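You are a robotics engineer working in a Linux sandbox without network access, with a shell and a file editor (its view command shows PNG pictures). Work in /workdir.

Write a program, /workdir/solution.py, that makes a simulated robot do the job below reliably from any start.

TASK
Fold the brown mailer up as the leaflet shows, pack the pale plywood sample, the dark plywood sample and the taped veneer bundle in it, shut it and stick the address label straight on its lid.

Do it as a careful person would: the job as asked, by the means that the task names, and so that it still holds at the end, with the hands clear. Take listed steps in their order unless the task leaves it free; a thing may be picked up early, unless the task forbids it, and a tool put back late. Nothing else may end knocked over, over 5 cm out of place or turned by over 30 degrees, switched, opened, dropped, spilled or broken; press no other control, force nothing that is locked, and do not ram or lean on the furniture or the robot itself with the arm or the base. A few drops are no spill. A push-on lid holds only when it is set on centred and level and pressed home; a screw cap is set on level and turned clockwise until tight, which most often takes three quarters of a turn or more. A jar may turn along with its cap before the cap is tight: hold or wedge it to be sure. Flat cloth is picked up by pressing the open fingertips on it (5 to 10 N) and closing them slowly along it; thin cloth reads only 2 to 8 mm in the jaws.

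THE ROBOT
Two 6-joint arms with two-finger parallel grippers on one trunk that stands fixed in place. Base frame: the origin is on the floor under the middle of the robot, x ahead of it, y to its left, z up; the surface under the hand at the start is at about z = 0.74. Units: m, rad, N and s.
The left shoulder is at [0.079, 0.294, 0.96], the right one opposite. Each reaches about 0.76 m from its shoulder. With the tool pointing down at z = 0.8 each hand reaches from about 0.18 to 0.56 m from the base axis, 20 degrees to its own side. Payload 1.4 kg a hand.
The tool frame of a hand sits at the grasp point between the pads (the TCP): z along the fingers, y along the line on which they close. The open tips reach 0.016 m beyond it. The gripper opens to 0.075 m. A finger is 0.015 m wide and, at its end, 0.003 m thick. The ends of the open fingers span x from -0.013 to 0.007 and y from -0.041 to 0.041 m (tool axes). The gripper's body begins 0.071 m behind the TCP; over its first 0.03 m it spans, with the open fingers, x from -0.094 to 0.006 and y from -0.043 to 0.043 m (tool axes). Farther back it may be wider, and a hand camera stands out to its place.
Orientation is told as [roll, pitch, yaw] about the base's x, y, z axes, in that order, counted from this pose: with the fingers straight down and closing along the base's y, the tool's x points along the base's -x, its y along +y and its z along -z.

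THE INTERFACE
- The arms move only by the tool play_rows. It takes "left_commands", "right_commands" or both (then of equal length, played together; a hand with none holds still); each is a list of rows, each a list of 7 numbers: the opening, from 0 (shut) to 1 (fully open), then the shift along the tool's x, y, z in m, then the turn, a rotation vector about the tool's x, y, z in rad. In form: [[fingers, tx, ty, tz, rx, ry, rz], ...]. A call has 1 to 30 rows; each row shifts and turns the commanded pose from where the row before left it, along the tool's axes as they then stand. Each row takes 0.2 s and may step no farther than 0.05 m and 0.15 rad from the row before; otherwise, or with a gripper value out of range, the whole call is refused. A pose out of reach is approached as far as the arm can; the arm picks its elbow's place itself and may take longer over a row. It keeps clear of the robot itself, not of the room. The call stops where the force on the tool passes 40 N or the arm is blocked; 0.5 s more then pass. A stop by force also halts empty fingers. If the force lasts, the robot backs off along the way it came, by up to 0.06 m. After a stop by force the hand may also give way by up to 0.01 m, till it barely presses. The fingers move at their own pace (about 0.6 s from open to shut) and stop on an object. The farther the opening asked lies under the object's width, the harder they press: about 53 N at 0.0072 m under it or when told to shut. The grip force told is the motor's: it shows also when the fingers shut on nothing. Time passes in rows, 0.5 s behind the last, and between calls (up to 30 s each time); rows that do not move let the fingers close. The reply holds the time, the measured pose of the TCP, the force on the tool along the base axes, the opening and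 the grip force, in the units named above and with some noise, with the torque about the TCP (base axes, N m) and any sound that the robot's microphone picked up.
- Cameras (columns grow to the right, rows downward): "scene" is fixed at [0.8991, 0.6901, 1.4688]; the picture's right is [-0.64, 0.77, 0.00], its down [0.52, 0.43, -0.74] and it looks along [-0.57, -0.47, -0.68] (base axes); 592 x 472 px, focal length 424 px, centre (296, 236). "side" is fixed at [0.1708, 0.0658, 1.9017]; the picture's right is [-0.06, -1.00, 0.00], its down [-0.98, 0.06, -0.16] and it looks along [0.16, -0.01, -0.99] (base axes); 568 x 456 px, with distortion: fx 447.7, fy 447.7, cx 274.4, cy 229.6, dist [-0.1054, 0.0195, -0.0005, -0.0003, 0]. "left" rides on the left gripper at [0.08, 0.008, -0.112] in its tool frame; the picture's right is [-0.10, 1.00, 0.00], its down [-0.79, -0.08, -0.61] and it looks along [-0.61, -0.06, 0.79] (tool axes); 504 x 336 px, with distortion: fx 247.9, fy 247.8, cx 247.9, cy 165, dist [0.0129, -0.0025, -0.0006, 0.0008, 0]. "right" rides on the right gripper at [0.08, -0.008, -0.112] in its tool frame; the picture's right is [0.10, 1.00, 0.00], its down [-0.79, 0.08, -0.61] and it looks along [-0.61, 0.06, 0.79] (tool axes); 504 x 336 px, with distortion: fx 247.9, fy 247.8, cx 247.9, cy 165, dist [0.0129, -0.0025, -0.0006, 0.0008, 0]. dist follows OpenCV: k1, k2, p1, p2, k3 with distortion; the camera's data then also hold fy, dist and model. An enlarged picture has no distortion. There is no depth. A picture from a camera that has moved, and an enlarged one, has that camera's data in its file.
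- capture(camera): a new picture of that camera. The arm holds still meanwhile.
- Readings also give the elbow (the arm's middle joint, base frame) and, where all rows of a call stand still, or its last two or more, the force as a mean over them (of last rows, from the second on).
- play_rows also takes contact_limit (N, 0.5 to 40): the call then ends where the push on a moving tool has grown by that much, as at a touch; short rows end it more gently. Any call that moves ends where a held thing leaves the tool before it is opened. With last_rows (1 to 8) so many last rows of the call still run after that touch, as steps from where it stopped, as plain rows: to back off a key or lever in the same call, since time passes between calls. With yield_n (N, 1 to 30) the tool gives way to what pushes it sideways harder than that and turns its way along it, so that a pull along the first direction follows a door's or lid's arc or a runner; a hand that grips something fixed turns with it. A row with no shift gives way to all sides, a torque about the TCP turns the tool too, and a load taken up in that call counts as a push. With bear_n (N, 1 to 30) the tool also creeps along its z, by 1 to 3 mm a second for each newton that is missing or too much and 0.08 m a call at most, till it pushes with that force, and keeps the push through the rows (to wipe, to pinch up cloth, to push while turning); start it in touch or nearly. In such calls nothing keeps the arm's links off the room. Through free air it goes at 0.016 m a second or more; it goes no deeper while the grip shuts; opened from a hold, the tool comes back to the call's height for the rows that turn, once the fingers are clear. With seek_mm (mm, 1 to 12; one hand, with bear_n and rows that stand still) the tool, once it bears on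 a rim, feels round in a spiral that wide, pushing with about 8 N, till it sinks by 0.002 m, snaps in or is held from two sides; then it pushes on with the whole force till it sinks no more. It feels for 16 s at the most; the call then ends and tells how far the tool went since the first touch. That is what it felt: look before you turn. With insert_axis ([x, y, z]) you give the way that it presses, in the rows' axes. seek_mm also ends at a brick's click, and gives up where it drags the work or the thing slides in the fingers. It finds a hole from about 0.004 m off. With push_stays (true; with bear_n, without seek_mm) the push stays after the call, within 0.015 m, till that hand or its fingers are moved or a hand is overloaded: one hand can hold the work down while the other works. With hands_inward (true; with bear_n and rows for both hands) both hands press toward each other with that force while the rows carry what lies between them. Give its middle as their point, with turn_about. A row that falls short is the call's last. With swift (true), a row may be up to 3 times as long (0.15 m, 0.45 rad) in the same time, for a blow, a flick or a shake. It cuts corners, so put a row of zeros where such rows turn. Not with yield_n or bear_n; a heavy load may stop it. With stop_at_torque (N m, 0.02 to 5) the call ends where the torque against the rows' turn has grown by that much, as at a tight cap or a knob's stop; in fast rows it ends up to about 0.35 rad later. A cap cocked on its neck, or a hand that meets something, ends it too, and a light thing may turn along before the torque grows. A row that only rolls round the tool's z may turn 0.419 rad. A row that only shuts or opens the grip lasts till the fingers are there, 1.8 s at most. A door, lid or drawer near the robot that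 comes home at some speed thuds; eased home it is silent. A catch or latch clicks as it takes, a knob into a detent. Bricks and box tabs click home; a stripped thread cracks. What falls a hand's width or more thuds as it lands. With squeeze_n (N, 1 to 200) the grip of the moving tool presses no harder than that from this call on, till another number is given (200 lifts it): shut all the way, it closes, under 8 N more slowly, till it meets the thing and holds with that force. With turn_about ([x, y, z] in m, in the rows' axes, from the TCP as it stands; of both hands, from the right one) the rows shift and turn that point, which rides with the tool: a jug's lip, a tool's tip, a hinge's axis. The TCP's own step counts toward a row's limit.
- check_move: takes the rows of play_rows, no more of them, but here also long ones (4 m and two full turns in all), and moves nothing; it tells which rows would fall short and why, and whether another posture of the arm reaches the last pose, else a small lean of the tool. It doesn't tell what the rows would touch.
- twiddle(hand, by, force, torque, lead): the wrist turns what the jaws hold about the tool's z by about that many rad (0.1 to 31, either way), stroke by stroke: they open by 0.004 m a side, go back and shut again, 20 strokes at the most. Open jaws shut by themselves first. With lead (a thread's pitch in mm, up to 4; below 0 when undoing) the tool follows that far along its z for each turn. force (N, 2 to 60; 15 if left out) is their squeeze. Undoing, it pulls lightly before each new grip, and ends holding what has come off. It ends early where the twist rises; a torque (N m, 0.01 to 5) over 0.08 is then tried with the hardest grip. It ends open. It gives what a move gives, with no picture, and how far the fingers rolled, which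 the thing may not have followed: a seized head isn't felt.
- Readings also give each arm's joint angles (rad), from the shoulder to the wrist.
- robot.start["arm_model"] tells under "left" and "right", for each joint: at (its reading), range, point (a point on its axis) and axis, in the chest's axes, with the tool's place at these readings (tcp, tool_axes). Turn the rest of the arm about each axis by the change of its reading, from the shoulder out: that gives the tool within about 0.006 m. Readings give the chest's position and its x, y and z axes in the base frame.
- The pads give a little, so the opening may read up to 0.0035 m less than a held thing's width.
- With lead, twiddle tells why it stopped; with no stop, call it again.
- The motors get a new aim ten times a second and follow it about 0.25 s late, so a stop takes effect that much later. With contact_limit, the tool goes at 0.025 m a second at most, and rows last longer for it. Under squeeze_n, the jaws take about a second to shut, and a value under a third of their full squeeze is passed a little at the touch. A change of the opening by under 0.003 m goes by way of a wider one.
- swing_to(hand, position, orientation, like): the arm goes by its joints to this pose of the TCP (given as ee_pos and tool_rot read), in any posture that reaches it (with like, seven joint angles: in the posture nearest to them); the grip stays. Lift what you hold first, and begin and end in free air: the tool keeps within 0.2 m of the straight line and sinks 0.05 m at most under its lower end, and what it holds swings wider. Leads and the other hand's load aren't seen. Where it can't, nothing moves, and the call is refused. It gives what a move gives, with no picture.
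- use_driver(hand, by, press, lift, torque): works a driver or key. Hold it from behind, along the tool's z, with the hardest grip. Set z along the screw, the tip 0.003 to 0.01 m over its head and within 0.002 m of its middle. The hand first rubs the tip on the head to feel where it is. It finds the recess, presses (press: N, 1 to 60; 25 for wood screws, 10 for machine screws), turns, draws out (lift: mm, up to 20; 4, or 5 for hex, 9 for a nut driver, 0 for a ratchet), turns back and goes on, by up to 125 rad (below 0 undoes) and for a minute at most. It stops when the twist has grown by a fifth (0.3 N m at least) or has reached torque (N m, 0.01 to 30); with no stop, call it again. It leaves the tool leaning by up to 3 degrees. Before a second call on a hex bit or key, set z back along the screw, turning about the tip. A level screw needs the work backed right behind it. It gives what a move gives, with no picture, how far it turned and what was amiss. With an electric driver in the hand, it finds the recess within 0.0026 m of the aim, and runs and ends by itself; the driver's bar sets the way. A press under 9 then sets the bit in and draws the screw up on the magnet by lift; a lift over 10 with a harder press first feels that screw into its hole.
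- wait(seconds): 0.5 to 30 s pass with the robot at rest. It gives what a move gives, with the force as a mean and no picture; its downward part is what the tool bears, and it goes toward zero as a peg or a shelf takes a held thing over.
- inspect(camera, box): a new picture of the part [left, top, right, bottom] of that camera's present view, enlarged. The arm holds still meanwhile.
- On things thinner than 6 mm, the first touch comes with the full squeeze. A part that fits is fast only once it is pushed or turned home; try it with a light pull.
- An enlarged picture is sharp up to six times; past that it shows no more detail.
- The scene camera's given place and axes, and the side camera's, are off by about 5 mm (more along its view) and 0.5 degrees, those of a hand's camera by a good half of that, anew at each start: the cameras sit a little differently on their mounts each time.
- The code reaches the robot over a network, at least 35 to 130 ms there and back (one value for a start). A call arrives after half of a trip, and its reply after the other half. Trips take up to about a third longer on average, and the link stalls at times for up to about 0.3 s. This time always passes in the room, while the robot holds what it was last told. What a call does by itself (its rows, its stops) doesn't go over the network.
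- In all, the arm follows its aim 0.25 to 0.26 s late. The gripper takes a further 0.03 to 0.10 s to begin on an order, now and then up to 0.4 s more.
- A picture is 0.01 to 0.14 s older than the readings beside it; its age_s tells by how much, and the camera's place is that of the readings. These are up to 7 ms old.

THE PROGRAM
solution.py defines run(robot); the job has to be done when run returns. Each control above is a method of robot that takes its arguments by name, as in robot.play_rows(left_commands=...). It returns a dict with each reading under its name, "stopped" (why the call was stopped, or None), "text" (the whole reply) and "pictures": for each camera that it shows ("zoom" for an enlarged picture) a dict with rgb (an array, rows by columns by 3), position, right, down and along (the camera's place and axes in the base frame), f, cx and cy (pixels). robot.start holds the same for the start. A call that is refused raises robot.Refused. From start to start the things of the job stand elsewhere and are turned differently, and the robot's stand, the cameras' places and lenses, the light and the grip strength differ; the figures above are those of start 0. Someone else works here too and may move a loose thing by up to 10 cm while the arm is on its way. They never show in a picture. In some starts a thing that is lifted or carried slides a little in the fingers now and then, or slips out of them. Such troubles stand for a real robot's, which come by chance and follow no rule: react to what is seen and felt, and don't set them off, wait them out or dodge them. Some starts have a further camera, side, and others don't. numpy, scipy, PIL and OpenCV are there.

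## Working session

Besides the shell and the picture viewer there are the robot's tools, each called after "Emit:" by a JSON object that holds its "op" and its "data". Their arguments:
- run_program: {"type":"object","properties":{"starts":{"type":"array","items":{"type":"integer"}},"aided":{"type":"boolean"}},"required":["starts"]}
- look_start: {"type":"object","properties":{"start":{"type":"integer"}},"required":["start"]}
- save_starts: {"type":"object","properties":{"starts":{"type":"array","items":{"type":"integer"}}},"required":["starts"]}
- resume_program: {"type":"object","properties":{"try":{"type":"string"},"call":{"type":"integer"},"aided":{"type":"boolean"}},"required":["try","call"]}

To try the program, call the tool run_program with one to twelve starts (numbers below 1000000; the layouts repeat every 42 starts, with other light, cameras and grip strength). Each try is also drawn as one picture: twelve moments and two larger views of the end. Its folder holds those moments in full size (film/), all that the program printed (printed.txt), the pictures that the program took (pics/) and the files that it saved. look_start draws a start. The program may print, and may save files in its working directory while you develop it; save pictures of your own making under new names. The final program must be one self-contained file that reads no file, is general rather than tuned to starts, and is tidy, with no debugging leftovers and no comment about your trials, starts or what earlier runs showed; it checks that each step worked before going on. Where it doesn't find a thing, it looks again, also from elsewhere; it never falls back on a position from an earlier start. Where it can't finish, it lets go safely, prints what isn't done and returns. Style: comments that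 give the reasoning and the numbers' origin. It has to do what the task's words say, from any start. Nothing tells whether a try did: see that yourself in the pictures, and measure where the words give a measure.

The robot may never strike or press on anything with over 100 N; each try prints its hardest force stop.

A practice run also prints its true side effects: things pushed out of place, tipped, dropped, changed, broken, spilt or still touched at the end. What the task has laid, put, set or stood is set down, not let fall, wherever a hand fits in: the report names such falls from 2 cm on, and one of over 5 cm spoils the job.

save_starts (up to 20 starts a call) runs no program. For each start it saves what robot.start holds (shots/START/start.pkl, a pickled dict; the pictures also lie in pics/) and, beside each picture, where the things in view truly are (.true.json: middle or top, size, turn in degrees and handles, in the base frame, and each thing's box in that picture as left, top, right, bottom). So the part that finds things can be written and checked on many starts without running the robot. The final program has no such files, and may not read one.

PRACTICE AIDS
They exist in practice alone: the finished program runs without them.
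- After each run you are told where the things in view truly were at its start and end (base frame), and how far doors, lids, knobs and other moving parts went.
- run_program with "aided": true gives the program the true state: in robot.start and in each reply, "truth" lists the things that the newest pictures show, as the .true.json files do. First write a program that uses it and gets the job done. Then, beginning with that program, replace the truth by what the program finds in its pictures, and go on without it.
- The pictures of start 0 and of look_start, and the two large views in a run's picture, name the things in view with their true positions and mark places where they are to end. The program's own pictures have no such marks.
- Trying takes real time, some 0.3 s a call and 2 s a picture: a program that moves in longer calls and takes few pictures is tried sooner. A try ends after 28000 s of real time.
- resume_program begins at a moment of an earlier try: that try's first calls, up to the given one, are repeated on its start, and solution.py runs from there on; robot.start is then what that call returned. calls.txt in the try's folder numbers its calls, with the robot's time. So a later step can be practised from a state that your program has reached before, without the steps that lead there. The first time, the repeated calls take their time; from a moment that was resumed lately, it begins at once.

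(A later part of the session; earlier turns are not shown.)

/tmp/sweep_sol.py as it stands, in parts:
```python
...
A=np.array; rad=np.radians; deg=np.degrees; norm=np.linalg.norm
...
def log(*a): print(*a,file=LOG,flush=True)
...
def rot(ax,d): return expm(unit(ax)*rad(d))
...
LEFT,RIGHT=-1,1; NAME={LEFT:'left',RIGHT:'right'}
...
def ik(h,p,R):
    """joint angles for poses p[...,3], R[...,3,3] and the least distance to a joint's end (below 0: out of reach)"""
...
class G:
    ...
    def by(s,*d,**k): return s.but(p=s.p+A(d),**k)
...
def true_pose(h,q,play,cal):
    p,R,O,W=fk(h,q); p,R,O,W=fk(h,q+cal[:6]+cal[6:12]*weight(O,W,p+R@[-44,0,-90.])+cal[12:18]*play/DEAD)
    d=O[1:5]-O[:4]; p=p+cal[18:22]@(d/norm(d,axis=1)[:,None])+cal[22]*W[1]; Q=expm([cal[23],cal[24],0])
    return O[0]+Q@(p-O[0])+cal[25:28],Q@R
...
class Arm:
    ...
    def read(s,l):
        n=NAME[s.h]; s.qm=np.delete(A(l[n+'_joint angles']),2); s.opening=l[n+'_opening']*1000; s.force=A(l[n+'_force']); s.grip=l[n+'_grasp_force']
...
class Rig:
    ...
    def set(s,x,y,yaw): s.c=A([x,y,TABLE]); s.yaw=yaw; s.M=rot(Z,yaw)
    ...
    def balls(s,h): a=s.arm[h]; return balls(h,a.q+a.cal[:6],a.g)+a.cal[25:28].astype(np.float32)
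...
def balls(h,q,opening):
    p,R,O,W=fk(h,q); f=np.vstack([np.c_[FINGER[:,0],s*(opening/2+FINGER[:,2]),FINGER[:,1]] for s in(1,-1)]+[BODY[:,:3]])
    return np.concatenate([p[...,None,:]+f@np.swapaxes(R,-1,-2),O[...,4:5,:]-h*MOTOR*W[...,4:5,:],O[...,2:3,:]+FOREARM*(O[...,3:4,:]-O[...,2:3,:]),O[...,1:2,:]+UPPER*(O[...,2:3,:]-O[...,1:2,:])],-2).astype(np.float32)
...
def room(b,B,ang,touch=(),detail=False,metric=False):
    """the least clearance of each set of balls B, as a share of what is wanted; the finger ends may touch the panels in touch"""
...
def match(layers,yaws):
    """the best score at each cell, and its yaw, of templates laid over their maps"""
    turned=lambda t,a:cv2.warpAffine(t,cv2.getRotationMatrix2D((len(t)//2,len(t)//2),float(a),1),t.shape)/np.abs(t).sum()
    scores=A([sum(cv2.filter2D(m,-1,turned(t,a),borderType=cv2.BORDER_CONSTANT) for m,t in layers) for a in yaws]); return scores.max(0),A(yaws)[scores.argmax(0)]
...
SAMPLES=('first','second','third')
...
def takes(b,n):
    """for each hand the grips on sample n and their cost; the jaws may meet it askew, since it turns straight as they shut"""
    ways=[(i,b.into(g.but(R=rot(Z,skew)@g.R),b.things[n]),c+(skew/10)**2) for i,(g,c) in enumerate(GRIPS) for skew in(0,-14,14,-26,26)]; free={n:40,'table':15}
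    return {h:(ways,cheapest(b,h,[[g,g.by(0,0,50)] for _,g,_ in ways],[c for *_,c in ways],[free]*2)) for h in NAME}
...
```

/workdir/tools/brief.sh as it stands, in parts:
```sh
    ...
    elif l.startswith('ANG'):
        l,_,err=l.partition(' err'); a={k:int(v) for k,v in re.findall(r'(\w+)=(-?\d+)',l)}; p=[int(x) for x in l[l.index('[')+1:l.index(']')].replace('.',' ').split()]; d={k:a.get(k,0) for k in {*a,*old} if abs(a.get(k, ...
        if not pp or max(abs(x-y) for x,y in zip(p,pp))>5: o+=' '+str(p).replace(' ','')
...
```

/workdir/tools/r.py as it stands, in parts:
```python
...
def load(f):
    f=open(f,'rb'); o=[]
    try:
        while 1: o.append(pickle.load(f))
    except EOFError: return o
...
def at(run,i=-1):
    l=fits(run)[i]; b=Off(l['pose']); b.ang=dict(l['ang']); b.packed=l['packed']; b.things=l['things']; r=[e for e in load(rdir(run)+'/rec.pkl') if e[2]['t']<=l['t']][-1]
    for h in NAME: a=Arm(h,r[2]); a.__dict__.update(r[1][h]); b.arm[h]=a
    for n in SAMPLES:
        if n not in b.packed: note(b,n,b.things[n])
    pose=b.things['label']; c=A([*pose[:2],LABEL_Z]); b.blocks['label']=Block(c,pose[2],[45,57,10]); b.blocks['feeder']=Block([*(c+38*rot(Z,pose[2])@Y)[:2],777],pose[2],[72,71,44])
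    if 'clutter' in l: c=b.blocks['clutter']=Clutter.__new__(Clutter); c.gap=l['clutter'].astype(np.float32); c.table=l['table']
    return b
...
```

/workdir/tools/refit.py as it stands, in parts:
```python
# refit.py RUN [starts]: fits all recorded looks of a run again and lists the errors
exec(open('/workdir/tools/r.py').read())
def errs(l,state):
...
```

View /workdir/runs/071_start290/film.png

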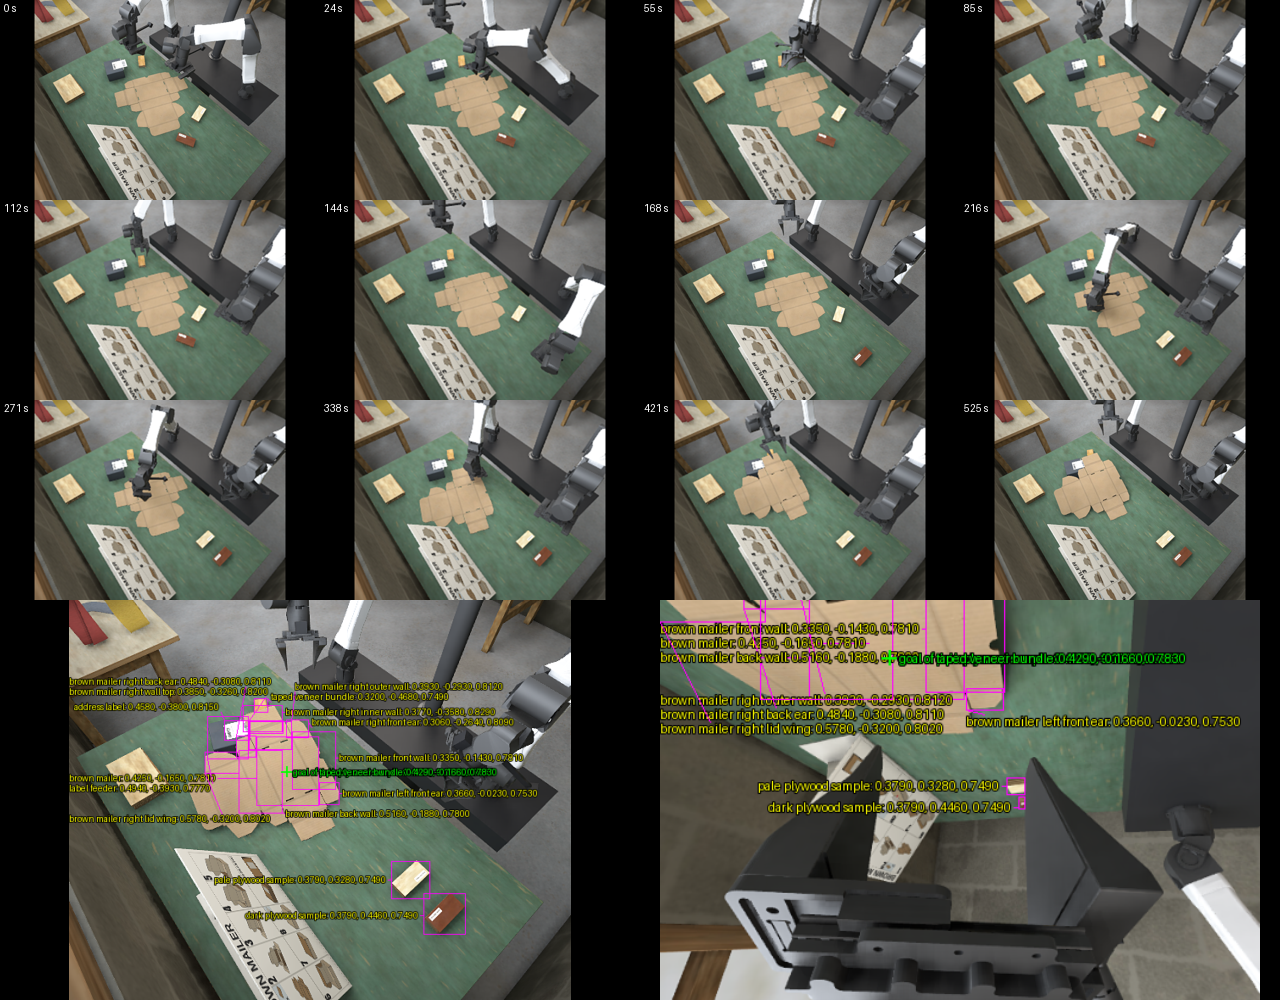

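```bash
cd /workdir; c() { cut -c1-170; }; echo == 323;  awk '/^EAR 1 54/{p=1} p' runs/071_start323/log.txt | grep -v "^   fit" | c | head -22; echo == 325; awk '/^plan lbe/{p=1} p' runs/071_start325/log.txt | grep -v "^   fit" | c | head -20;  awk '/^STEP raise the sides/{c++} c==1' runs/071_start325/log.txt | grep -v "^   fit" | c; echo == 319; awk '/^STEP raise the back/{c++} c>=1&&c<=2' runs/071_start319/log.txt | grep -vE "^   fit|there.*inf" | c | head -50
```

```text
== 323
EAR 1 54.9
haul 274.4 L[-138 209 13] d[3 -6 3] F[0 -5 1] o55 box[-30 130 5]-7/2 bw=5
bend 275.8 L[-118 61 13] d[5 -2 1] F[-1 -4 0] o55 box[-3 -6 3]-1/1 bw=3 lbe=16
open 277.1 L[-116 62 13] d[5 -1 2] F[-2 -2 -1] o62 box[-3 -6 2]-1/0 bw=0 lbe=0
off 278.4 L[-103 60 25] d[3 -1 0] F[0 1 -2] o62 
ANG 288.6 q0.96 [ 392.   76. -117.]   err[-2.1 -2.5  0.2] 
cost fw 11.6
  there [ 391.9   55.5 -104.8] ['second'] 6.9
  there [ 431.9   35.5 -104.8] ['second'] inf
  there [ 351.9   75.5 -116.8] ['second'] 9.1
  there [471.9  15.5 -92.8] [] inf
  there [ 351.9   55.5 -104.8] ['second'] 6.7
  there [ 371.9  135.5 -122.8] [] 7.8
  there [ 351.9   15.5 -122.8] ['second'] inf
  there [491.9 -24.5 -80.8] [] 14.0
  there [ 351.9   75.5 -128.8] ['second'] 12.4
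  there [ 331.9  135.5 -128.8] [] 9.2
  there [ 311.9   55.5 -116.8] ['second'] 7.8
  there [ 311.9   75.5 -104.8] ['second'] 10.3
RETRY a sample lies out of reach
ANG 288.6 q0.96 [ 392.   75. -117.]   err[-2.2 -2.6  0.2] 
STEP crease the front wall 288.6
== 325
plan lbe 1.9 left -143.0 hold fw/32,98/10/1 [-0.2 -0.2 -1. ] 3
grab 371.0 R[35 -66 36] d[3 -2 -2] F[1 0 1] o2 box[3 -4 2]0/0 
handle 373.1 R[35 -57 36] d[3 -1 -1] F[1 -2 10] o2 fw=100
lift 375.5 R[36 -66 70] d[4 -1 -1] F[0 0 -2] o2 box[4 -1 30]0/5 fw=79 tilt=5
in 376.9 L[-176 88 12] d[0 0 0] F[-1 1 1] 
in 377.9 L[-150 88 6] d[-5 0 -4] F[-2 2 -1] box[13 -1 29]0/6 low=2
lower 380.6 R[39 -55 36] d[7 1 -1] F[3 -1 10] o2 box[8 0 1]-1/0 fw=100 liw=4 low=7 lwt=5 tilt=0
in 381.4 L[-148 93 16] d[-7 5 1] F[-5 3 -2] liw=7 low=9 lwt=7
lbe25r51x0 382.5 L[-142 93 30] d[-4 5 3] F[-4 4 -1] liw=11 low=11 lwt=12
lbe44r51x0 383.7 L[-126 89 39] d[-2 1 -1] F[-3 4 -2] lfe=-15 liw=14 low=14 lwt=14
lbe60r46x0 384.8 L[-114 88 45] d[-1 -1 0] F[-3 4 -3] box[8 0 2]-1/0 lwt=17
lbe77r46x0 385.9 L[-99 86 45] d[0 -2 -2] F[-2 1 -2] lwt=28
lbe96r43x0 386.9 L[-85 87 42] d[-1 -1 -2] F[-3 2 0] lwt=39
lbe113r43x0 388.0 L[-80 88 33] d[-8 0 -5] F[-4 -1 3] box[8 0 1]-1/0 liw=12 lwt=46
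lbe126r37x0 389.1 L[-79 88 21] d[-10 0 -7] F[-4 -3 3] low=3 lwt=58
top 397.7 L[-79 88 21] d[-10 0 -7] F[-4 -3 3] R[38 -55 37] d[6 1 -1] F[2 -1 11] o2 box[9 0 1]-1/0 liw=10 lwt=61
out 399.8 L[-114 89 45] d[-2 1 0] F[0 -2 1] box[9 0 2]-1/0 liw=3 lwt=41
ease 402.8 R[39 -63 37] d[6 -1 -1] F[-1 1 1] o2 box[9 -1 2]-1/0 fw=87 liw=1 low=0 lwt=33
ANG 411.2 q0.96 [ 385.  -12. -109.] fw=86 rfe=-13 lfe=-14 lwt=14 liw=14  err[1.6 2.4 0.1] lwt-19 liw+13
STEP fold the back ears 411.2
STEP raise the sides 811.2
cost low 0.2
plan raise l 0.2 left hold fw/32,98/0/1
grab 823.0 R[31 -64 38] d[0 0 0] F[-1 1 1] o2 box[3 -2 2]1/0 
handle 824.5 R[31 -64 38] d[-1 -1 0] F[-1 0 13] o2 
lift 826.7 R[33 -64 70] d[1 0 -2] F[0 0 -2] o2 box[3 -4 18]1/15 bw=40 fw=72 tilt=15
under 830.0 L[-213 -13 15] d[1 -1 0] F[1 -1 1] box[3 -4 18]1/16 
lower 832.4 R[33 -64 38] d[1 0 0] F[2 -1 14] o2 L[-209 -13 40] d[4 -1 5] F[0 0 -1] box[5 -2 2]0/0 fw=87 low=4 lwt=36 tilt=0
raise 835.3 L[-147 -12 110] d[6 0 6] F[-2 2 0] low=0 lwt=32
out 837.8 L[-244 -10 79] d[-1 1 2] F[2 -2 0] 
ease 839.2 R[33 -63 38] d[1 1 0] F[2 -2 4] o2 box[5 -2 1]0/0 
ANG 848.3 q0.94 [ 377.   30. -104.] fw=86 bw=40 rfe=80 rbe=86 lfe=83 lbe=84 lwt=30  err[2.1 2.7 0.1] 
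== 319
STEP raise the back wall 614.8
cost lbe inf
  there [ 360.8  194.2 -122.9] [] 28.3
  there [320.8  34.2 -68.9] [] 28.4
  there [340.8 154.2 -50.9] [] 25.4
plan carry 0.6 1 [ 30.  -65.2  42.8] [-0.5  0.1 -0.9] [320.8  74.2 -74.9] [340.8 154.2 -50.9]
held 653.1 L[-265 124 296] d[-1 3 -2] F[-1 -2 -2] o74 R[30 -63 41] d[0 2 -2] F[-1 0 0] o3 box[-3 -11 2]0/0 fw=85
carry 656.4 R[-17 -8 42] d[2 0 -1] F[1 -5 0] o3 box[-75 24 2]24/0 
up 658.8 R[57 -69 85] d[2 0 0] F[0 1 -2] o26 box[-10 -14 2]0/0 
ANG 664.7 q0.92 [338. 155. -51.] fw=85 rfe=-8 rbe=89 lfe=-7 lbe=84  err[14.3  1.6  0.3] lbe-5
cost lbe 25.3
  there [338.3  54.6 -74.7] [] 27.6
  there [ 358.3  194.6 -122.7] [] 29.0
  there [318.3 114.6 -80.7] [] 32.5
  there [318.3 114.6 -68.7] [] 29.6
  there [318.3 174.6 -68.7] ['first'] 30.4
plan erect 25.3 left [lbe/-132,98/-55/-1] hold fw/32,98/20/1
grab 700.6 R[32 -66 37] d[0 -1 -1] F[0 1 2] o2 box[-8 -12 2]0/0 
handle 702.0 R[33 -62 38] d[2 2 1] F[0 -1 12] o2 fw=87
grab 705.7 L[-103 100 34] d[1 1 1] F[0 0 2] o2 box[-8 -12 1]0/0 lbe=83
erect 707.5 L[-103 89 43] d[0 1 2] F[1 6 4] o2 bw=16
erect 709.1 L[-102 77 50] d[0 1 2] F[1 7 6] o2 bw=31 lbe=86
erect 710.7 L[-101 64 53] d[0 0 3] F[0 5 8] o2 bw=46
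top 725.2 L[-101 64 53] d[0 0 3] F[0 5 8] o2 R[34 -62 38] d[3 2 1] F[0 -2 14] o2 box[-7 -13 1]0/0 
ease 727.6 L[-101 84 46] d[-1 1 1] F[-1 -2 2] o2 bw=21 lbe=88
ease 731.5 R[33 -64 37] d[1 0 -1] F[0 1 4] o2 
ANG 741.2 q0.93 [330. 143. -49.] tilt=20 fw=80 bw=20 rfe=-8 rbe=89 lfe=-7 lbe=84  err[10.4 -1.1  0.8] lbe-4
STEP raise the back wall 741.2
cost lbe inf
RETRY the arms find no way
ANG 741.2 q0.93 [330. 143. -49.] tilt=20 fw=80 bw=20 rfe=-9 rbe=89 lfe=-7 lbe=84  err[10.4 -1.   0.8] lbe-4
```

```bash
cd /workdir; cat > /tmp/be.py <<'E'
import glob,re
exec(open('/workdir/tools/r.py').read())
for d in sorted(glob.glob('runs/07[01]_*')):
    rec=load(d+'/rec.pkl'); L=open(d+'/log.txt').read().split('\n')
    for i,l in enumerate(L):
        if not re.match(r'plan [rl]be',l): continue
        blk=L[i:i+22]; ins=[x for x in blk if x.startswith('in ')]
        if len(ins)<3: continue
        t=float(ins[1].split()[1]); r=[x for x in rec if abs(x[2]['t']-t)<.06][0]; h=1 if l.split()[3]=='right' else -1; s=1 if l[5]=='r' else -1
        a=r[1][h]; p,R=true_pose(h,a['q'],a['play'],a['cal']); M=rot(Z,r[1]['box'][2]); R=M.T@R; m=A([s,1,1])
        bx=[re.findall(r'box\[(-?\d+)',x) for x in blk[:blk.index(ins[1])+1]]; bx=[int(e[0]) for e in bx if e]
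        res=[x for x in L[i:] if x.startswith('ANG')][0]; e=re.findall(l[5:8]+r'=(-?\d+)',res); ex=re.findall(r' ([rl](?:ow|wt|iw))=',' '.join(blk[:12]))
        dd=A(re.findall(r'd\[(.*?)\]',ins[1])[0].split(),int)*m
        print(d[-3:],l[5:8],'same' if h==s else 'CROSS',l.split()[2],'z',(R[:,2]*m).round(1),'x',(R[:,0]*m).round(1),'d',dd,'shift',-s*(bx[-1]-bx[-2]) if len(bx)>1 and 'box' in ins[1] else 0,e,set(ex) or '')
E
python3 /tmp/be.py
```

```text
277 rbe same 0.8 z [-0.8 -0.2 -0.5] x [-0.1  1.  -0.2] d [ 2 -2 -4] shift 1 ['84'] 
278 rbe same 2.4 z [-0.7 -0.2 -0.7] x [ 0.3 -1.   0. ] d [ 6  1 -2] shift 3 ['87'] 
278 lbe same 0.2 z [-0.8  0.2 -0.5] x [-0.2 -1.   0. ] d [ 0 -3 -1] shift 1 ['88'] 
280 lbe same 0.2 z [-0.9 -0.  -0.5] x [-0. -1.  0.] d [ 1 -1 -1] shift 2 ['80'] 
280 rbe same 4.4 z [-0.6  0.4 -0.7] x [-0.2 -0.9 -0.4] d [4 2 0] shift 6 ['84'] 
281 rbe same 2.9 z [-0.7 -0.2 -0.7] x [ 0.1 -1.   0.2] d [ 1 -1 -2] shift 4 ['87'] 
281 lbe same 3.7 z [-0.6  0.6 -0.5] x [-0.7 -0.7  0. ] d [ 7  2 -1] shift 12 [] {'low'}
281 lbe same 3.7 z [-0.6  0.6 -0.5] x [-0.7 -0.7  0. ] d [6 3 0] shift 10 [] {'low'}
281 lbe same 3.7 z [-0.6  0.6 -0.5] x [-0.7 -0.7  0. ] d [ 7  1 -1] shift 11 [] 
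281 lbe same 3.7 z [-0.6  0.6 -0.5] x [-0.7 -0.7  0. ] d [ 7  1 -2] shift 11 [] {'low'}
282 lbe same 2.5 z [-0.8  0.4 -0.5] x [-0.5 -0.9  0. ] d [5 3 1] shift 5 ['85'] 
282 rbe same 3.2 z [-0.6  0.6 -0.5] x [-0.4 -0.8 -0.4] d [4 2 0] shift 5 ['85'] {'row', 'rwt'}
283 lbe same 3.8 z [-0.6  0.6 -0.5] x [-0.7 -0.7  0. ] d [ 7  0 -3] shift 8 [] 
283 lbe same 3.8 z [-0.6  0.6 -0.5] x [-0.7 -0.7  0. ] d [ 7  1 -5] shift 9 [] 
283 lbe same 3.8 z [-0.6  0.6 -0.5] x [-0.7 -0.7  0. ] d [ 8  1 -4] shift 10 [] {'low'}
283 lbe same 3.3 z [-0.6  0.6 -0.5] x [-0.4 -0.8 -0.4] d [ 0 -2 -5] shift 1 ['90'] {'low'}
283 rbe same 2.1 z [-0.8  0.4 -0.5] x [-0.3 -0.9 -0.2] d [ 2  1 -4] shift 0 ['84'] 
284 lbe same 0.0 z [-0.9  0.  -0.5] x [-0. -1.  0.] d [ 1 -2 -2] shift 2 ['84'] 
284 rbe same 0.2 z [-0.8  0.2 -0.5] x [-0.1 -1.  -0.2] d [ 1  0 -2] shift 2 ['86'] 
285 rbe same 0.0 z [-0.9  0.  -0.5] x [-0. -1.  0.] d [ 1  0 -1] shift 3 ['89'] 
285 lbe same 3.6 z [-0.6  0.6 -0.5] x [-0.7 -0.7  0. ] d [ 8  1 -5] shift 11 [] 
285 lbe same 3.6 z [-0.6  0.6 -0.5] x [-0.7 -0.7  0. ] d [ 9  2 -5] shift 11 [] 
285 lbe same 3.6 z [-0.6  0.6 -0.5] x [-0.7 -0.7  0. ] d [ 9  2 -4] shift 11 [] 
285 lbe same 3.6 z [-0.6  0.6 -0.5] x [-0.7 -0.7  0. ] d [ 9  3 -3] shift 12 [] {'low'}
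286 rbe same 2.7 z [-0.6  0.4 -0.7] x [ 0.  -0.9 -0.5] d [ 5  1 -4] shift 5 ['87'] 
286 lbe same 3.1 z [-0.8  0.4 -0.5] x [-0.5 -0.9  0. ] d [6 2 2] shift 3 ['87'] 
287 rbe same 0.8 z [-0.8  0.2 -0.5] x [-0.1 -1.  -0.2] d [ 3  0 -2] shift 1 ['86'] 
287 lbe same 2.6 z [-0.8  0.4 -0.5] x [-0.5 -0.9  0. ] d [3 1 0] shift 2 ['87'] {'low'}
288 lbe same 1.5 z [-0.8  0.4 -0.5] x [-0.3 -0.9 -0.2] d [-1  0 -1] shift 3 ['89'] 
288 rbe same 3.4 z [-0.6  0.2 -0.8] x [ 0.3 -0.9 -0.4] d [ 6  3 -2] shift 4 ['85'] 
289 lbe same 0.1 z [-0.9 -0.  -0.5] x [ 0. -1.  0.] d [ 0 -3 -3] shift 0 ['88'] 
289 rbe same 0.2 z [-0.8  0.2 -0.5] x [-0.1 -1.  -0.2] d [2 1 0] shift 3 ['88'] 
270 rbe same 0.7 z [-0.9  0.  -0.5] x [-0. -1. -0.] d [ 2  0 -3] shift 2 ['87'] 
270 lbe same 3.9 z [-0.5  0.6 -0.7] x [-0.8 -0.7  0. ] d [ 3 -2 -5] shift 3 ['90'] 
291 rbe same 1.0 z [-0.9 -0.  -0.5] x [-0. -1.  0.] d [ 2 -1 -3] shift 5 ['82'] 
291 lbe same 2.0 z [-0.8  0.4 -0.5] x [-0.3 -0.9 -0.2] d [ 2 -1 -3] shift 1 ['89'] {'low'}
292 rbe same 3.7 z [-0.6  0.2 -0.8] x [ 0.3 -0.9 -0.4] d [ 9  2 -3] shift 5 ['85'] 
292 lbe same 2.8 z [-0.8  0.4 -0.5] x [-0.3 -0.9 -0.2] d [ 4  3 -1] shift 5 ['85'] 
293 lbe same 0.0 z [-0.9 -0.  -0.5] x [ 0. -1.  0.] d [ 2  2 -1] shift 5 ['87'] 
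293 rbe same 0.0 z [-0.9  0.  -0.5] x [-0. -1. -0.] d [3 0 0] shift 3 ['88'] 
319 rbe same 0.6 z [-0.6 -0.6 -0.5] x [-0.4  0.8 -0.4] d [ 4 -3 -3] shift 2 ['89'] 
319 lbe same 0.9 z [-0.9 -0.  -0.5] x [-0. -1.  0.] d [ 1  3 -2] shift 5 ['84'] 
320 rbe same 3.9 z [-0.6 -0.4 -0.7] x [ 0.   0.9 -0.5] d [ 8  2 -5] shift 3 [] 
320 rbe same 4.3 z [-0.6 -0.4 -0.7] x [ 0.   0.9 -0.5] d [11  1 -5] shift 4 [] 
320 rbe same 3.8 z [-0.6 -0.4 -0.7] x [ 0.   0.9 -0.5] d [10  0 -5] shift 4 [] 
320 rbe same 3.8 z [-0.6 -0.4 -0.7] x [ 0.   0.9 -0.5] d [ 9  0 -5] shift 2 [] 
322 lbe same 0.2 z [-0.9 -0.  -0.5] x [-0. -1.  0.] d [-1 -1 -3] shift 2 ['83'] 
322 rbe same 3.3 z [-0.7  0.2 -0.7] x [ 0.1 -0.9 -0.4] d [ 3 -1 -7] shift 7 ['89'] 
325 lbe same 1.9 z [-0.8  0.4 -0.5] x [-0.2 -0.9 -0.4] d [ 5  0 -4] shift 9 [] {'liw', 'lwt', 'low'}
325 lbe same 2.1 z [-0.7  0.2 -0.7] x [-0.1 -1.  -0.2] d [ 0 -1 -3] shift 2 ['85'] 
325 rbe same 3.0 z [-0.6  0.2 -0.8] x [ 0.1 -1.  -0.3] d [ 5 -1 -2] shift 4 ['86'] 
327 rbe same 0.6 z [-0.9  0.  -0.5] x [-0. -1. -0.] d [3 1 0] shift 3 ['85'] 
327 lbe same 3.2 z [-0.6  0.4 -0.7] x [-0.5 -0.8  0. ] d [ 4  3 -2] shift 4 ['89'] 
328 lbe same 3.0 z [-0.6  0.4 -0.7] x [-0.5 -0.8  0. ] d [ 4  2 -1] shift 5 ['88'] 
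328 rbe same 2.2 z [-0.6  0.4 -0.7] x [-0.2 -0.9 -0.4] d [ 4  2 -3] shift 3 ['86'] 
```

```bash
cd /workdir; grep -E "^(FOUND|transfer|seek|plan rake)" runs/071_start323/log.txt | cut -c1-220; cat > /tmp/t.py <<'E'
exec(open('/workdir/tools/r.py').read())
b=at('071/323',-1); print(b.things, b.c, b.yaw)
for n in SAMPLES:
    print(n,{h:c.min().round(1) for h,(w,c) in takes(b,n).items()})
n='second'; ways,c=takes(b,n)[LEFT]
import collections; C=collections.Counter()
for i,g,_ in ways[::5]:
    for e in(g,g.by(0,0,50)):
        R=b.M@e.R; q,m=ik(LEFT,b.c+b.M@e.p-R@e.pt,R)
        if deg(m)<4: C['ik']+=1; break
        d=room(b,balls(LEFT,q,72)[None],b.ang,{n:40,'table':15},detail=True)
        if d: C[str([k for k,v in d.items() if v[0]<.3])]+=1; break
    else: C['ok']+=1
print(C)
E
python3 /tmp/t.py; cat tools/r.py | cut -c1-220; cat src/see.py
```

```text
FOUND [(array([465., 380., 120.]), np.float32(1.6331873)), (array([ 230., -260.,   90.]), np.float32(1.5853846)), (array([285., 400., 102.]), np.float32(1.5836569)), (array([ 785., -290.,    0.]), np.float32(1.0243254))]
transfer third 0.2 left [285. 400. 102.] [ 0.  0. -1.] [-408.2  -38.7    4. ]
seek third [286.5 402.4 105.8] 0.96
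transfer first 1.8 left [465. 380. 120.] [ 0.1  0.1 -1. ] [-455.1   93.2    4.8]
seek first [465.  379.8 120.2] 1.0
{'first': array([500., 490., 120.]), 'second': array([ 230., -260.,   90.]), 'third': array([360., 490.,   0.]), 'label': array([ 320., -280., -110.])} [391.8  75.3 740. ] -116.80481754837685
first {-1: np.float64(0.0), 1: np.float64(inf)}
second {-1: np.float64(inf), 1: np.float64(inf)}
third {-1: np.float64(0.0), 1: np.float64(inf)}
Counter({'ik': 111, "['label']": 12, "['table', 'label', 'riw']": 3, "['label', 'feeder']": 2, "['table', 'label']": 1, "['table', 'riw']": 1})
# offline state of a real run: fits(run) lists its looks; at(run,i) rebuilds the rig at look i; views(l) rebuilds its pictures
exec(open('/workdir/tools/o.py').read()); import glob
def load(f):
    f=open(f,'rb'); o=[]
    try:
        while 1: o.append(pickle.load(f))
    except EOFError: return o
def rdir(run): return '/workdir/runs/'+run.replace('/','_start')
def fits(run): return load(rdir(run)+'/fits.pkl')
def views(l):
    out=[]
    for d in l['views']:
        v=View({**d['pic'],'rgb':cv2.imdecode(d['pic']['rgb'],-1)}); v.R,v.p,v.spread=d['R'],d['p'],d['spread']; v.open=cv2.imdecode(d['open'],-1); prepare(v,[]); out.append(v)
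    return out
def st(l,real=False): a=l['real'] if real else l['ang']; return A([*l['pose'],*[a[k] for k in UNKNOWNS[3:]]],float)
def at(run,i=-1):
    l=fits(run)[i]; b=Off(l['pose']); b.ang=dict(l['ang']); b.packed=l['packed']; b.things=l['things']; r=[e for e in load(rdir(run)+'/rec.pkl') if e[2]['t']<=l['t']][-1]
    for h in NAME: a=Arm(h,r[2]); a.__dict__.update(r[1][h]); b.arm[h]=a
    for n in SAMPLES:
        if n not in b.packed: note(b,n,b.things[n])
    pose=b.things['label']; c=A([*pose[:2],LABEL_Z]); b.blocks['label']=Block(c,pose[2],[45,57,10]); b.blocks['feeder']=Block([*(c+38*rot(Z,pose[2])@Y)[:2],777],pose[2],[72,71,44])
    if 'clutter' in l: c=b.blocks['clutter']=Clutter.__new__(Clutter); c.gap=l['clutter'].astype(np.float32); c.table=l['table']
    return b
def draw(views,state,name='view/s.png',w=500):
    O=Outline(state); ims=[]
    for v in views:
        im=np.clip(v.rgb,0,255).astype(np.uint8)[...,::-1].copy(); im[v.open==0]//=2; k,step,n,ww,backed=O.seen(v); P=O.P[k]
        for u,bk in zip(v.pixel(P+step),backed): cv2.circle(im,tuple(np.round(u*8).astype(int)),6,(255,0,0) if bk else(0,0,255),-1,cv2.LINE_AA,3)
        s=min(w/im.shape[1],.8*w/im.shape[0]); im=cv2.resize(im,None,fx=s,fy=s,interpolation=cv2.INTER_AREA); ims.append(cv2.copyMakeBorder(im,0,int(.8*w)-im.shape[0],0,w-im.shape[1],0))
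    row=np.hstack(ims)
    if name: cv2.imwrite(name,row)
    return row
exec(open('/workdir/src/x20.py').read().replace("LK=open('fits.pkl','wb')",''))
# ---- the things on the table ----
CELL=5; GRID=np.stack(np.meshgrid(np.arange(100,1000,CELL),np.arange(-750,751,CELL),[0.],indexing='ij'),-1)[:,:,0]
LIMBS=np.split(np.arange(len(RADIUS)+2),np.cumsum([len(FINGER),len(FINGER),12,3,3,len(MOTOR),len(FOREARM)]))
def mask_arms(v,postures):
    """marks the pixels that the arms may cover, limb by limb"""
    v.open=np.ones(v.rgb.shape[:2],np.uint8); ring=A([[np.cos(a),np.sin(a)] for a in rad(np.arange(0,360,30))])@v.R[:,:2].T
    for h,(q,opening,shift) in postures.items():
        B=np.r_[balls(h,q,opening),fk(h,q)[2][1:3]]+shift; far=norm(B-v.p,axis=1); r=np.r_[RADIUS,55,55]+np.minimum(.05*far,16)
        for limb in LIMBS:
            k=limb[((B[limb]-v.p)@v.R[:,2]>r[limb])&(far[limb]>60)]
            if len(k): cv2.fillConvexPoly(v.open,cv2.convexHull(v.pixel(B[k,None]+r[k,None,None]*ring).reshape(-1,2).astype(np.int32)),0)
def laid_out(views,z,*tests):
    """for each test of colour, the share of the views in which a cell at height z passes it; sharper views count more"""
    total=0; weight=1e-9
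    for v in views:
        P=GRID+z*Z; U=v.pixel(P); c=v.sample(U); w=v.shows(P,U)*(v.p[2]-z)/norm(P-v.p,axis=-1)**2; total=total+A([t(c) for t in tests])*w; weight=weight+w
    return (total/weight).astype(np.float32)
def rectangle(half,centre=(0,0)):
    t=np.stack(np.meshgrid(*[np.arange(-120,121,CELL)]*2,indexing='ij'),-1); return (np.abs(t-centre)<=half).all(-1).astype(np.float32)
def match(layers,yaws):
    """the best score at each cell, and its yaw, of templates laid over their maps"""
    turned=lambda t,a:cv2.warpAffine(t,cv2.getRotationMatrix2D((len(t)//2,len(t)//2),float(a),1),t.shape)/np.abs(t).sum()
    scores=A([sum(cv2.filter2D(m,-1,turned(t,a),borderType=cv2.BORDER_CONSTANT) for m,t in layers) for a in yaws]); return scores.max(0),A(yaws)[scores.argmax(0)]
def footprint(b,grow=0):
    """the cells that the mailer covers, seen from above"""
    m=np.zeros(GRID.shape[:2],np.uint8)
    for n,(R,t) in fold(b.ang).items():
        P=(A([[x,y,0] for x,y in PANELS[n][3]])@R.T+t)@b.M.T+b.c; cv2.fillPoly(m,[np.round((P-GRID[0,0])[:,1::-1]/CELL).astype(np.int32)],1)
    return cv2.distanceTransform(1-m,cv2.DIST_L2,5)*CELL<=grow
def is_wood(c): return (warmth(c)>-.005)&(yellowness(c)>.05)
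def is_white(c): return (c.min(-1)>125)&(np.abs(yellowness(c))<.05)
def is_dark(c): return (c.max(-1)<125)&(warmth(c)>-.035)&(yellowness(c)<.03)
SAMPLE=A([50,24,9.]); LABEL=A([33,45,0.]); LABEL_Z=815.
def fit_block(views,pose,half,z,inner,outer,step,reach=(12,8,5,3,3)):
    """fits a block's outline to the pictures. Gives its pose and the share of its outline that was found"""
    corners=A([[x,y,u] for x in(-1,1) for y in(-1,1) for u in(-1,1)])*half; at=lambda x,P:P@rot(Z,pose[2]+x[2]).T+[pose[0]+x[0],pose[1]+x[1],z]; x=np.zeros(3); u=np.linspace(.12,.88,12)[:,None,None]
    for L in reach:
        found=[]; tried=1e-9
        for v in views:
            a=corners[cv2.convexHull(v.pixel(at(x,corners)).astype(np.float32),returnPoints=False)[:,0]]; d=np.roll(a,-1,0)-a; k=norm(d,axis=1)>30; P=(a[k]+u*d[k]).reshape(-1,3); T=np.tile(d[k]/50,(len(u),1))
            U,n=normals(v,at(x,P),at(x,T)-at(x,0*T),at(x,P/50)-at(x,0*P),None); o,fall,c,e,ok=v.across(U,n,L); shown=v.shows(at(x,P),U)
            off,good=peaks(o,step(fall,c),ok&inner(c)&outer(e),L,.04); good&=shown; found.append((v,P[good],(U+off[:,None]*n)[good],n[good])); tried+=shown.sum()
        x,r,_=settle(lambda x:np.concatenate([((v.pixel(at(x,P))-E)*n).sum(1) for v,P,E,n in found]),x,np.diag(1/A([25,25,20.])**2),max(.7,L/4))
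    return pose+x,(np.abs(r)<1.5).sum()/max(tried,24)
def greening(fall,c): return (fall[...,0]-fall[...,1]+.3*np.abs(fall[...,0]))/(c.mean(-1)+20)
def find_samples(views,mailer):
    """poses of the wooden blocks that lie free on the table, the surer ones first"""
    wood,table=laid_out(views,TABLE+9,is_wood,is_table); wood[mailer]=0; table[mailer]=.7; inside=rectangle((50,22)); ring=rectangle((72,47))-rectangle((57,32))
    score,yaw=match([(wood-table,inside),(table-wood,ring)],range(0,180,6)); score[mailer]=0; found=[]
    while score.max()>1:
        i=np.unravel_index(score.argmax(),score.shape); found.append((A([*GRID[i][:2],yaw[i]]),score[i])); score[norm(GRID-GRID[i],axis=-1)<50]=0
    return found
def fit_sample(views,pose): return fit_block(views,pose,SAMPLE,TABLE+9,is_wood,is_table,greening)
def find_label(views):
    """the white label lies on the dark feeder, which reaches out behind it"""
    white,dark=laid_out(views,LABEL_Z,is_white,is_dark); score,yaw=match([(white-.5*dark,rectangle((30,42))),(dark-white,rectangle((55,52),(0,38))*(1-rectangle((38,50))))],range(-270,90,5))
    i=np.unravel_index(score.argmax(),score.shape); return A([*GRID[i][:2],yaw[i]]),score[i]
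def paling(fall,c): return fall[...,2]/(c[...,2]+20)
def fit_label(views,pose): return fit_block(views,pose,LABEL,LABEL_Z,lambda c:c.min(-1)>110,lambda c:~is_white(c),paling,(8,5,3,3))
class Clutter:
    """whatever hides the table and is nothing known; it is taken to be as high as the leaflet's stand"""
    def __init__(s,views,known):
        bare=np.any([laid_out([v],TABLE,is_table)[0]>.5 for v in views],0); s.table=cv2.morphologyEx((bare|known).astype(np.uint8),cv2.MORPH_CLOSE,np.ones((3,3)))
        inner=cv2.morphologyEx(s.table,cv2.MORPH_OPEN,np.ones((9,9))); i,j=(np.flatnonzero(inner.sum(k)>25) for k in(1,0)); top=np.zeros_like(inner); top[i[0]:,j[0]+3:j[-1]-2]=1
        solid=cv2.morphologyEx((1-s.table)*top,cv2.MORPH_OPEN,np.ones((7,7)))*(GRID[...,0]>430); s.gap=cv2.distanceTransform(1-solid.astype(np.uint8),cv2.DIST_L2,5)*CELL
    def away(s,P): return np.hypot(lookup(s.gap,P),np.maximum(P[...,2]-TABLE-280,0))
def lookup(m,P): return m[tuple(np.clip(((P[...,k]-GRID[0,0,k])/CELL+.5).astype(int),0,m.shape[k]-1) for k in(0,1))]
def sheet(g,x,P):
    """where the points P of a label lie that hangs from the place g.p, the rear of its middle line; g.R are its axes there.
    x: its shift along these, its turn about them, and by how much it bends down over its length"""
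    v=P[:,1]+HELD; bend=rad(x[6])/90*v; L=np.c_[P[:,0],v*np.sinc(bend/np.pi),-v*bend/2]
    return (L@expm(rad(x[3:6])).T+x[:3])@g.R.T+g.p
HELD=32
def fit_sheet(views,g):
    """fits the hanging label to the pictures. Gives its x and the share of its outline that was found"""
    P,T=np.split(A([[s*33,v,0,0,1,0] for s in(1,-1) for v in range(-38,43,5)]+[[u,s*45,0,1,0,0] for s in(1,-1) for u in range(-29,30,5)],float),2,1); best=0,np.zeros(7)
    for first in([0,0,0,-8,0,0,0],[0,0,0,-8,0,12,0],[0,0,0,-8,0,-12,0],[0,0,0,-24,0,0,0],[0,0,0,8,0,0,0]):
        x=A(first,float)
        for L in(20,14,9,6,4,3,3):
            found=[]; tried=0
            for v in views:
                Q=sheet(g,x,P); U,n=normals(v,Q,sheet(g,x,P+T)-Q,sheet(g,x,1.02*P)-Q,None); l=max(2,round(L*v.f[0]/norm(g.p-v.p)/1.5)); o,fall,c,e,ok=v.across(U,n,l); shown=v.shows(Q,U)
                off,good=peaks(o,paling(fall,c),ok&is_paper(c)&~is_paper(e),l,.06); good&=shown; found.append((v,P[good],(U+off[:,None]*n)[good],n[good],l/L)); tried+=shown.sum()
            x,r,_=settle(lambda x:np.concatenate([((v.pixel(sheet(g,x,P))-E)*n).sum(1)/k for v,P,E,n,k in found]),x,np.diag(1/A([6,6,3,14,8,12,15.])**2),max(.7,L/4))
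        best=max(best,((np.abs(r)<1.5).sum()/max(tried,40),x),key=lambda e:e[0])
    return best[::-1]
def is_paper(c): return (c.min(-1)>110)&(np.abs(yellowness(c))<.05)
```

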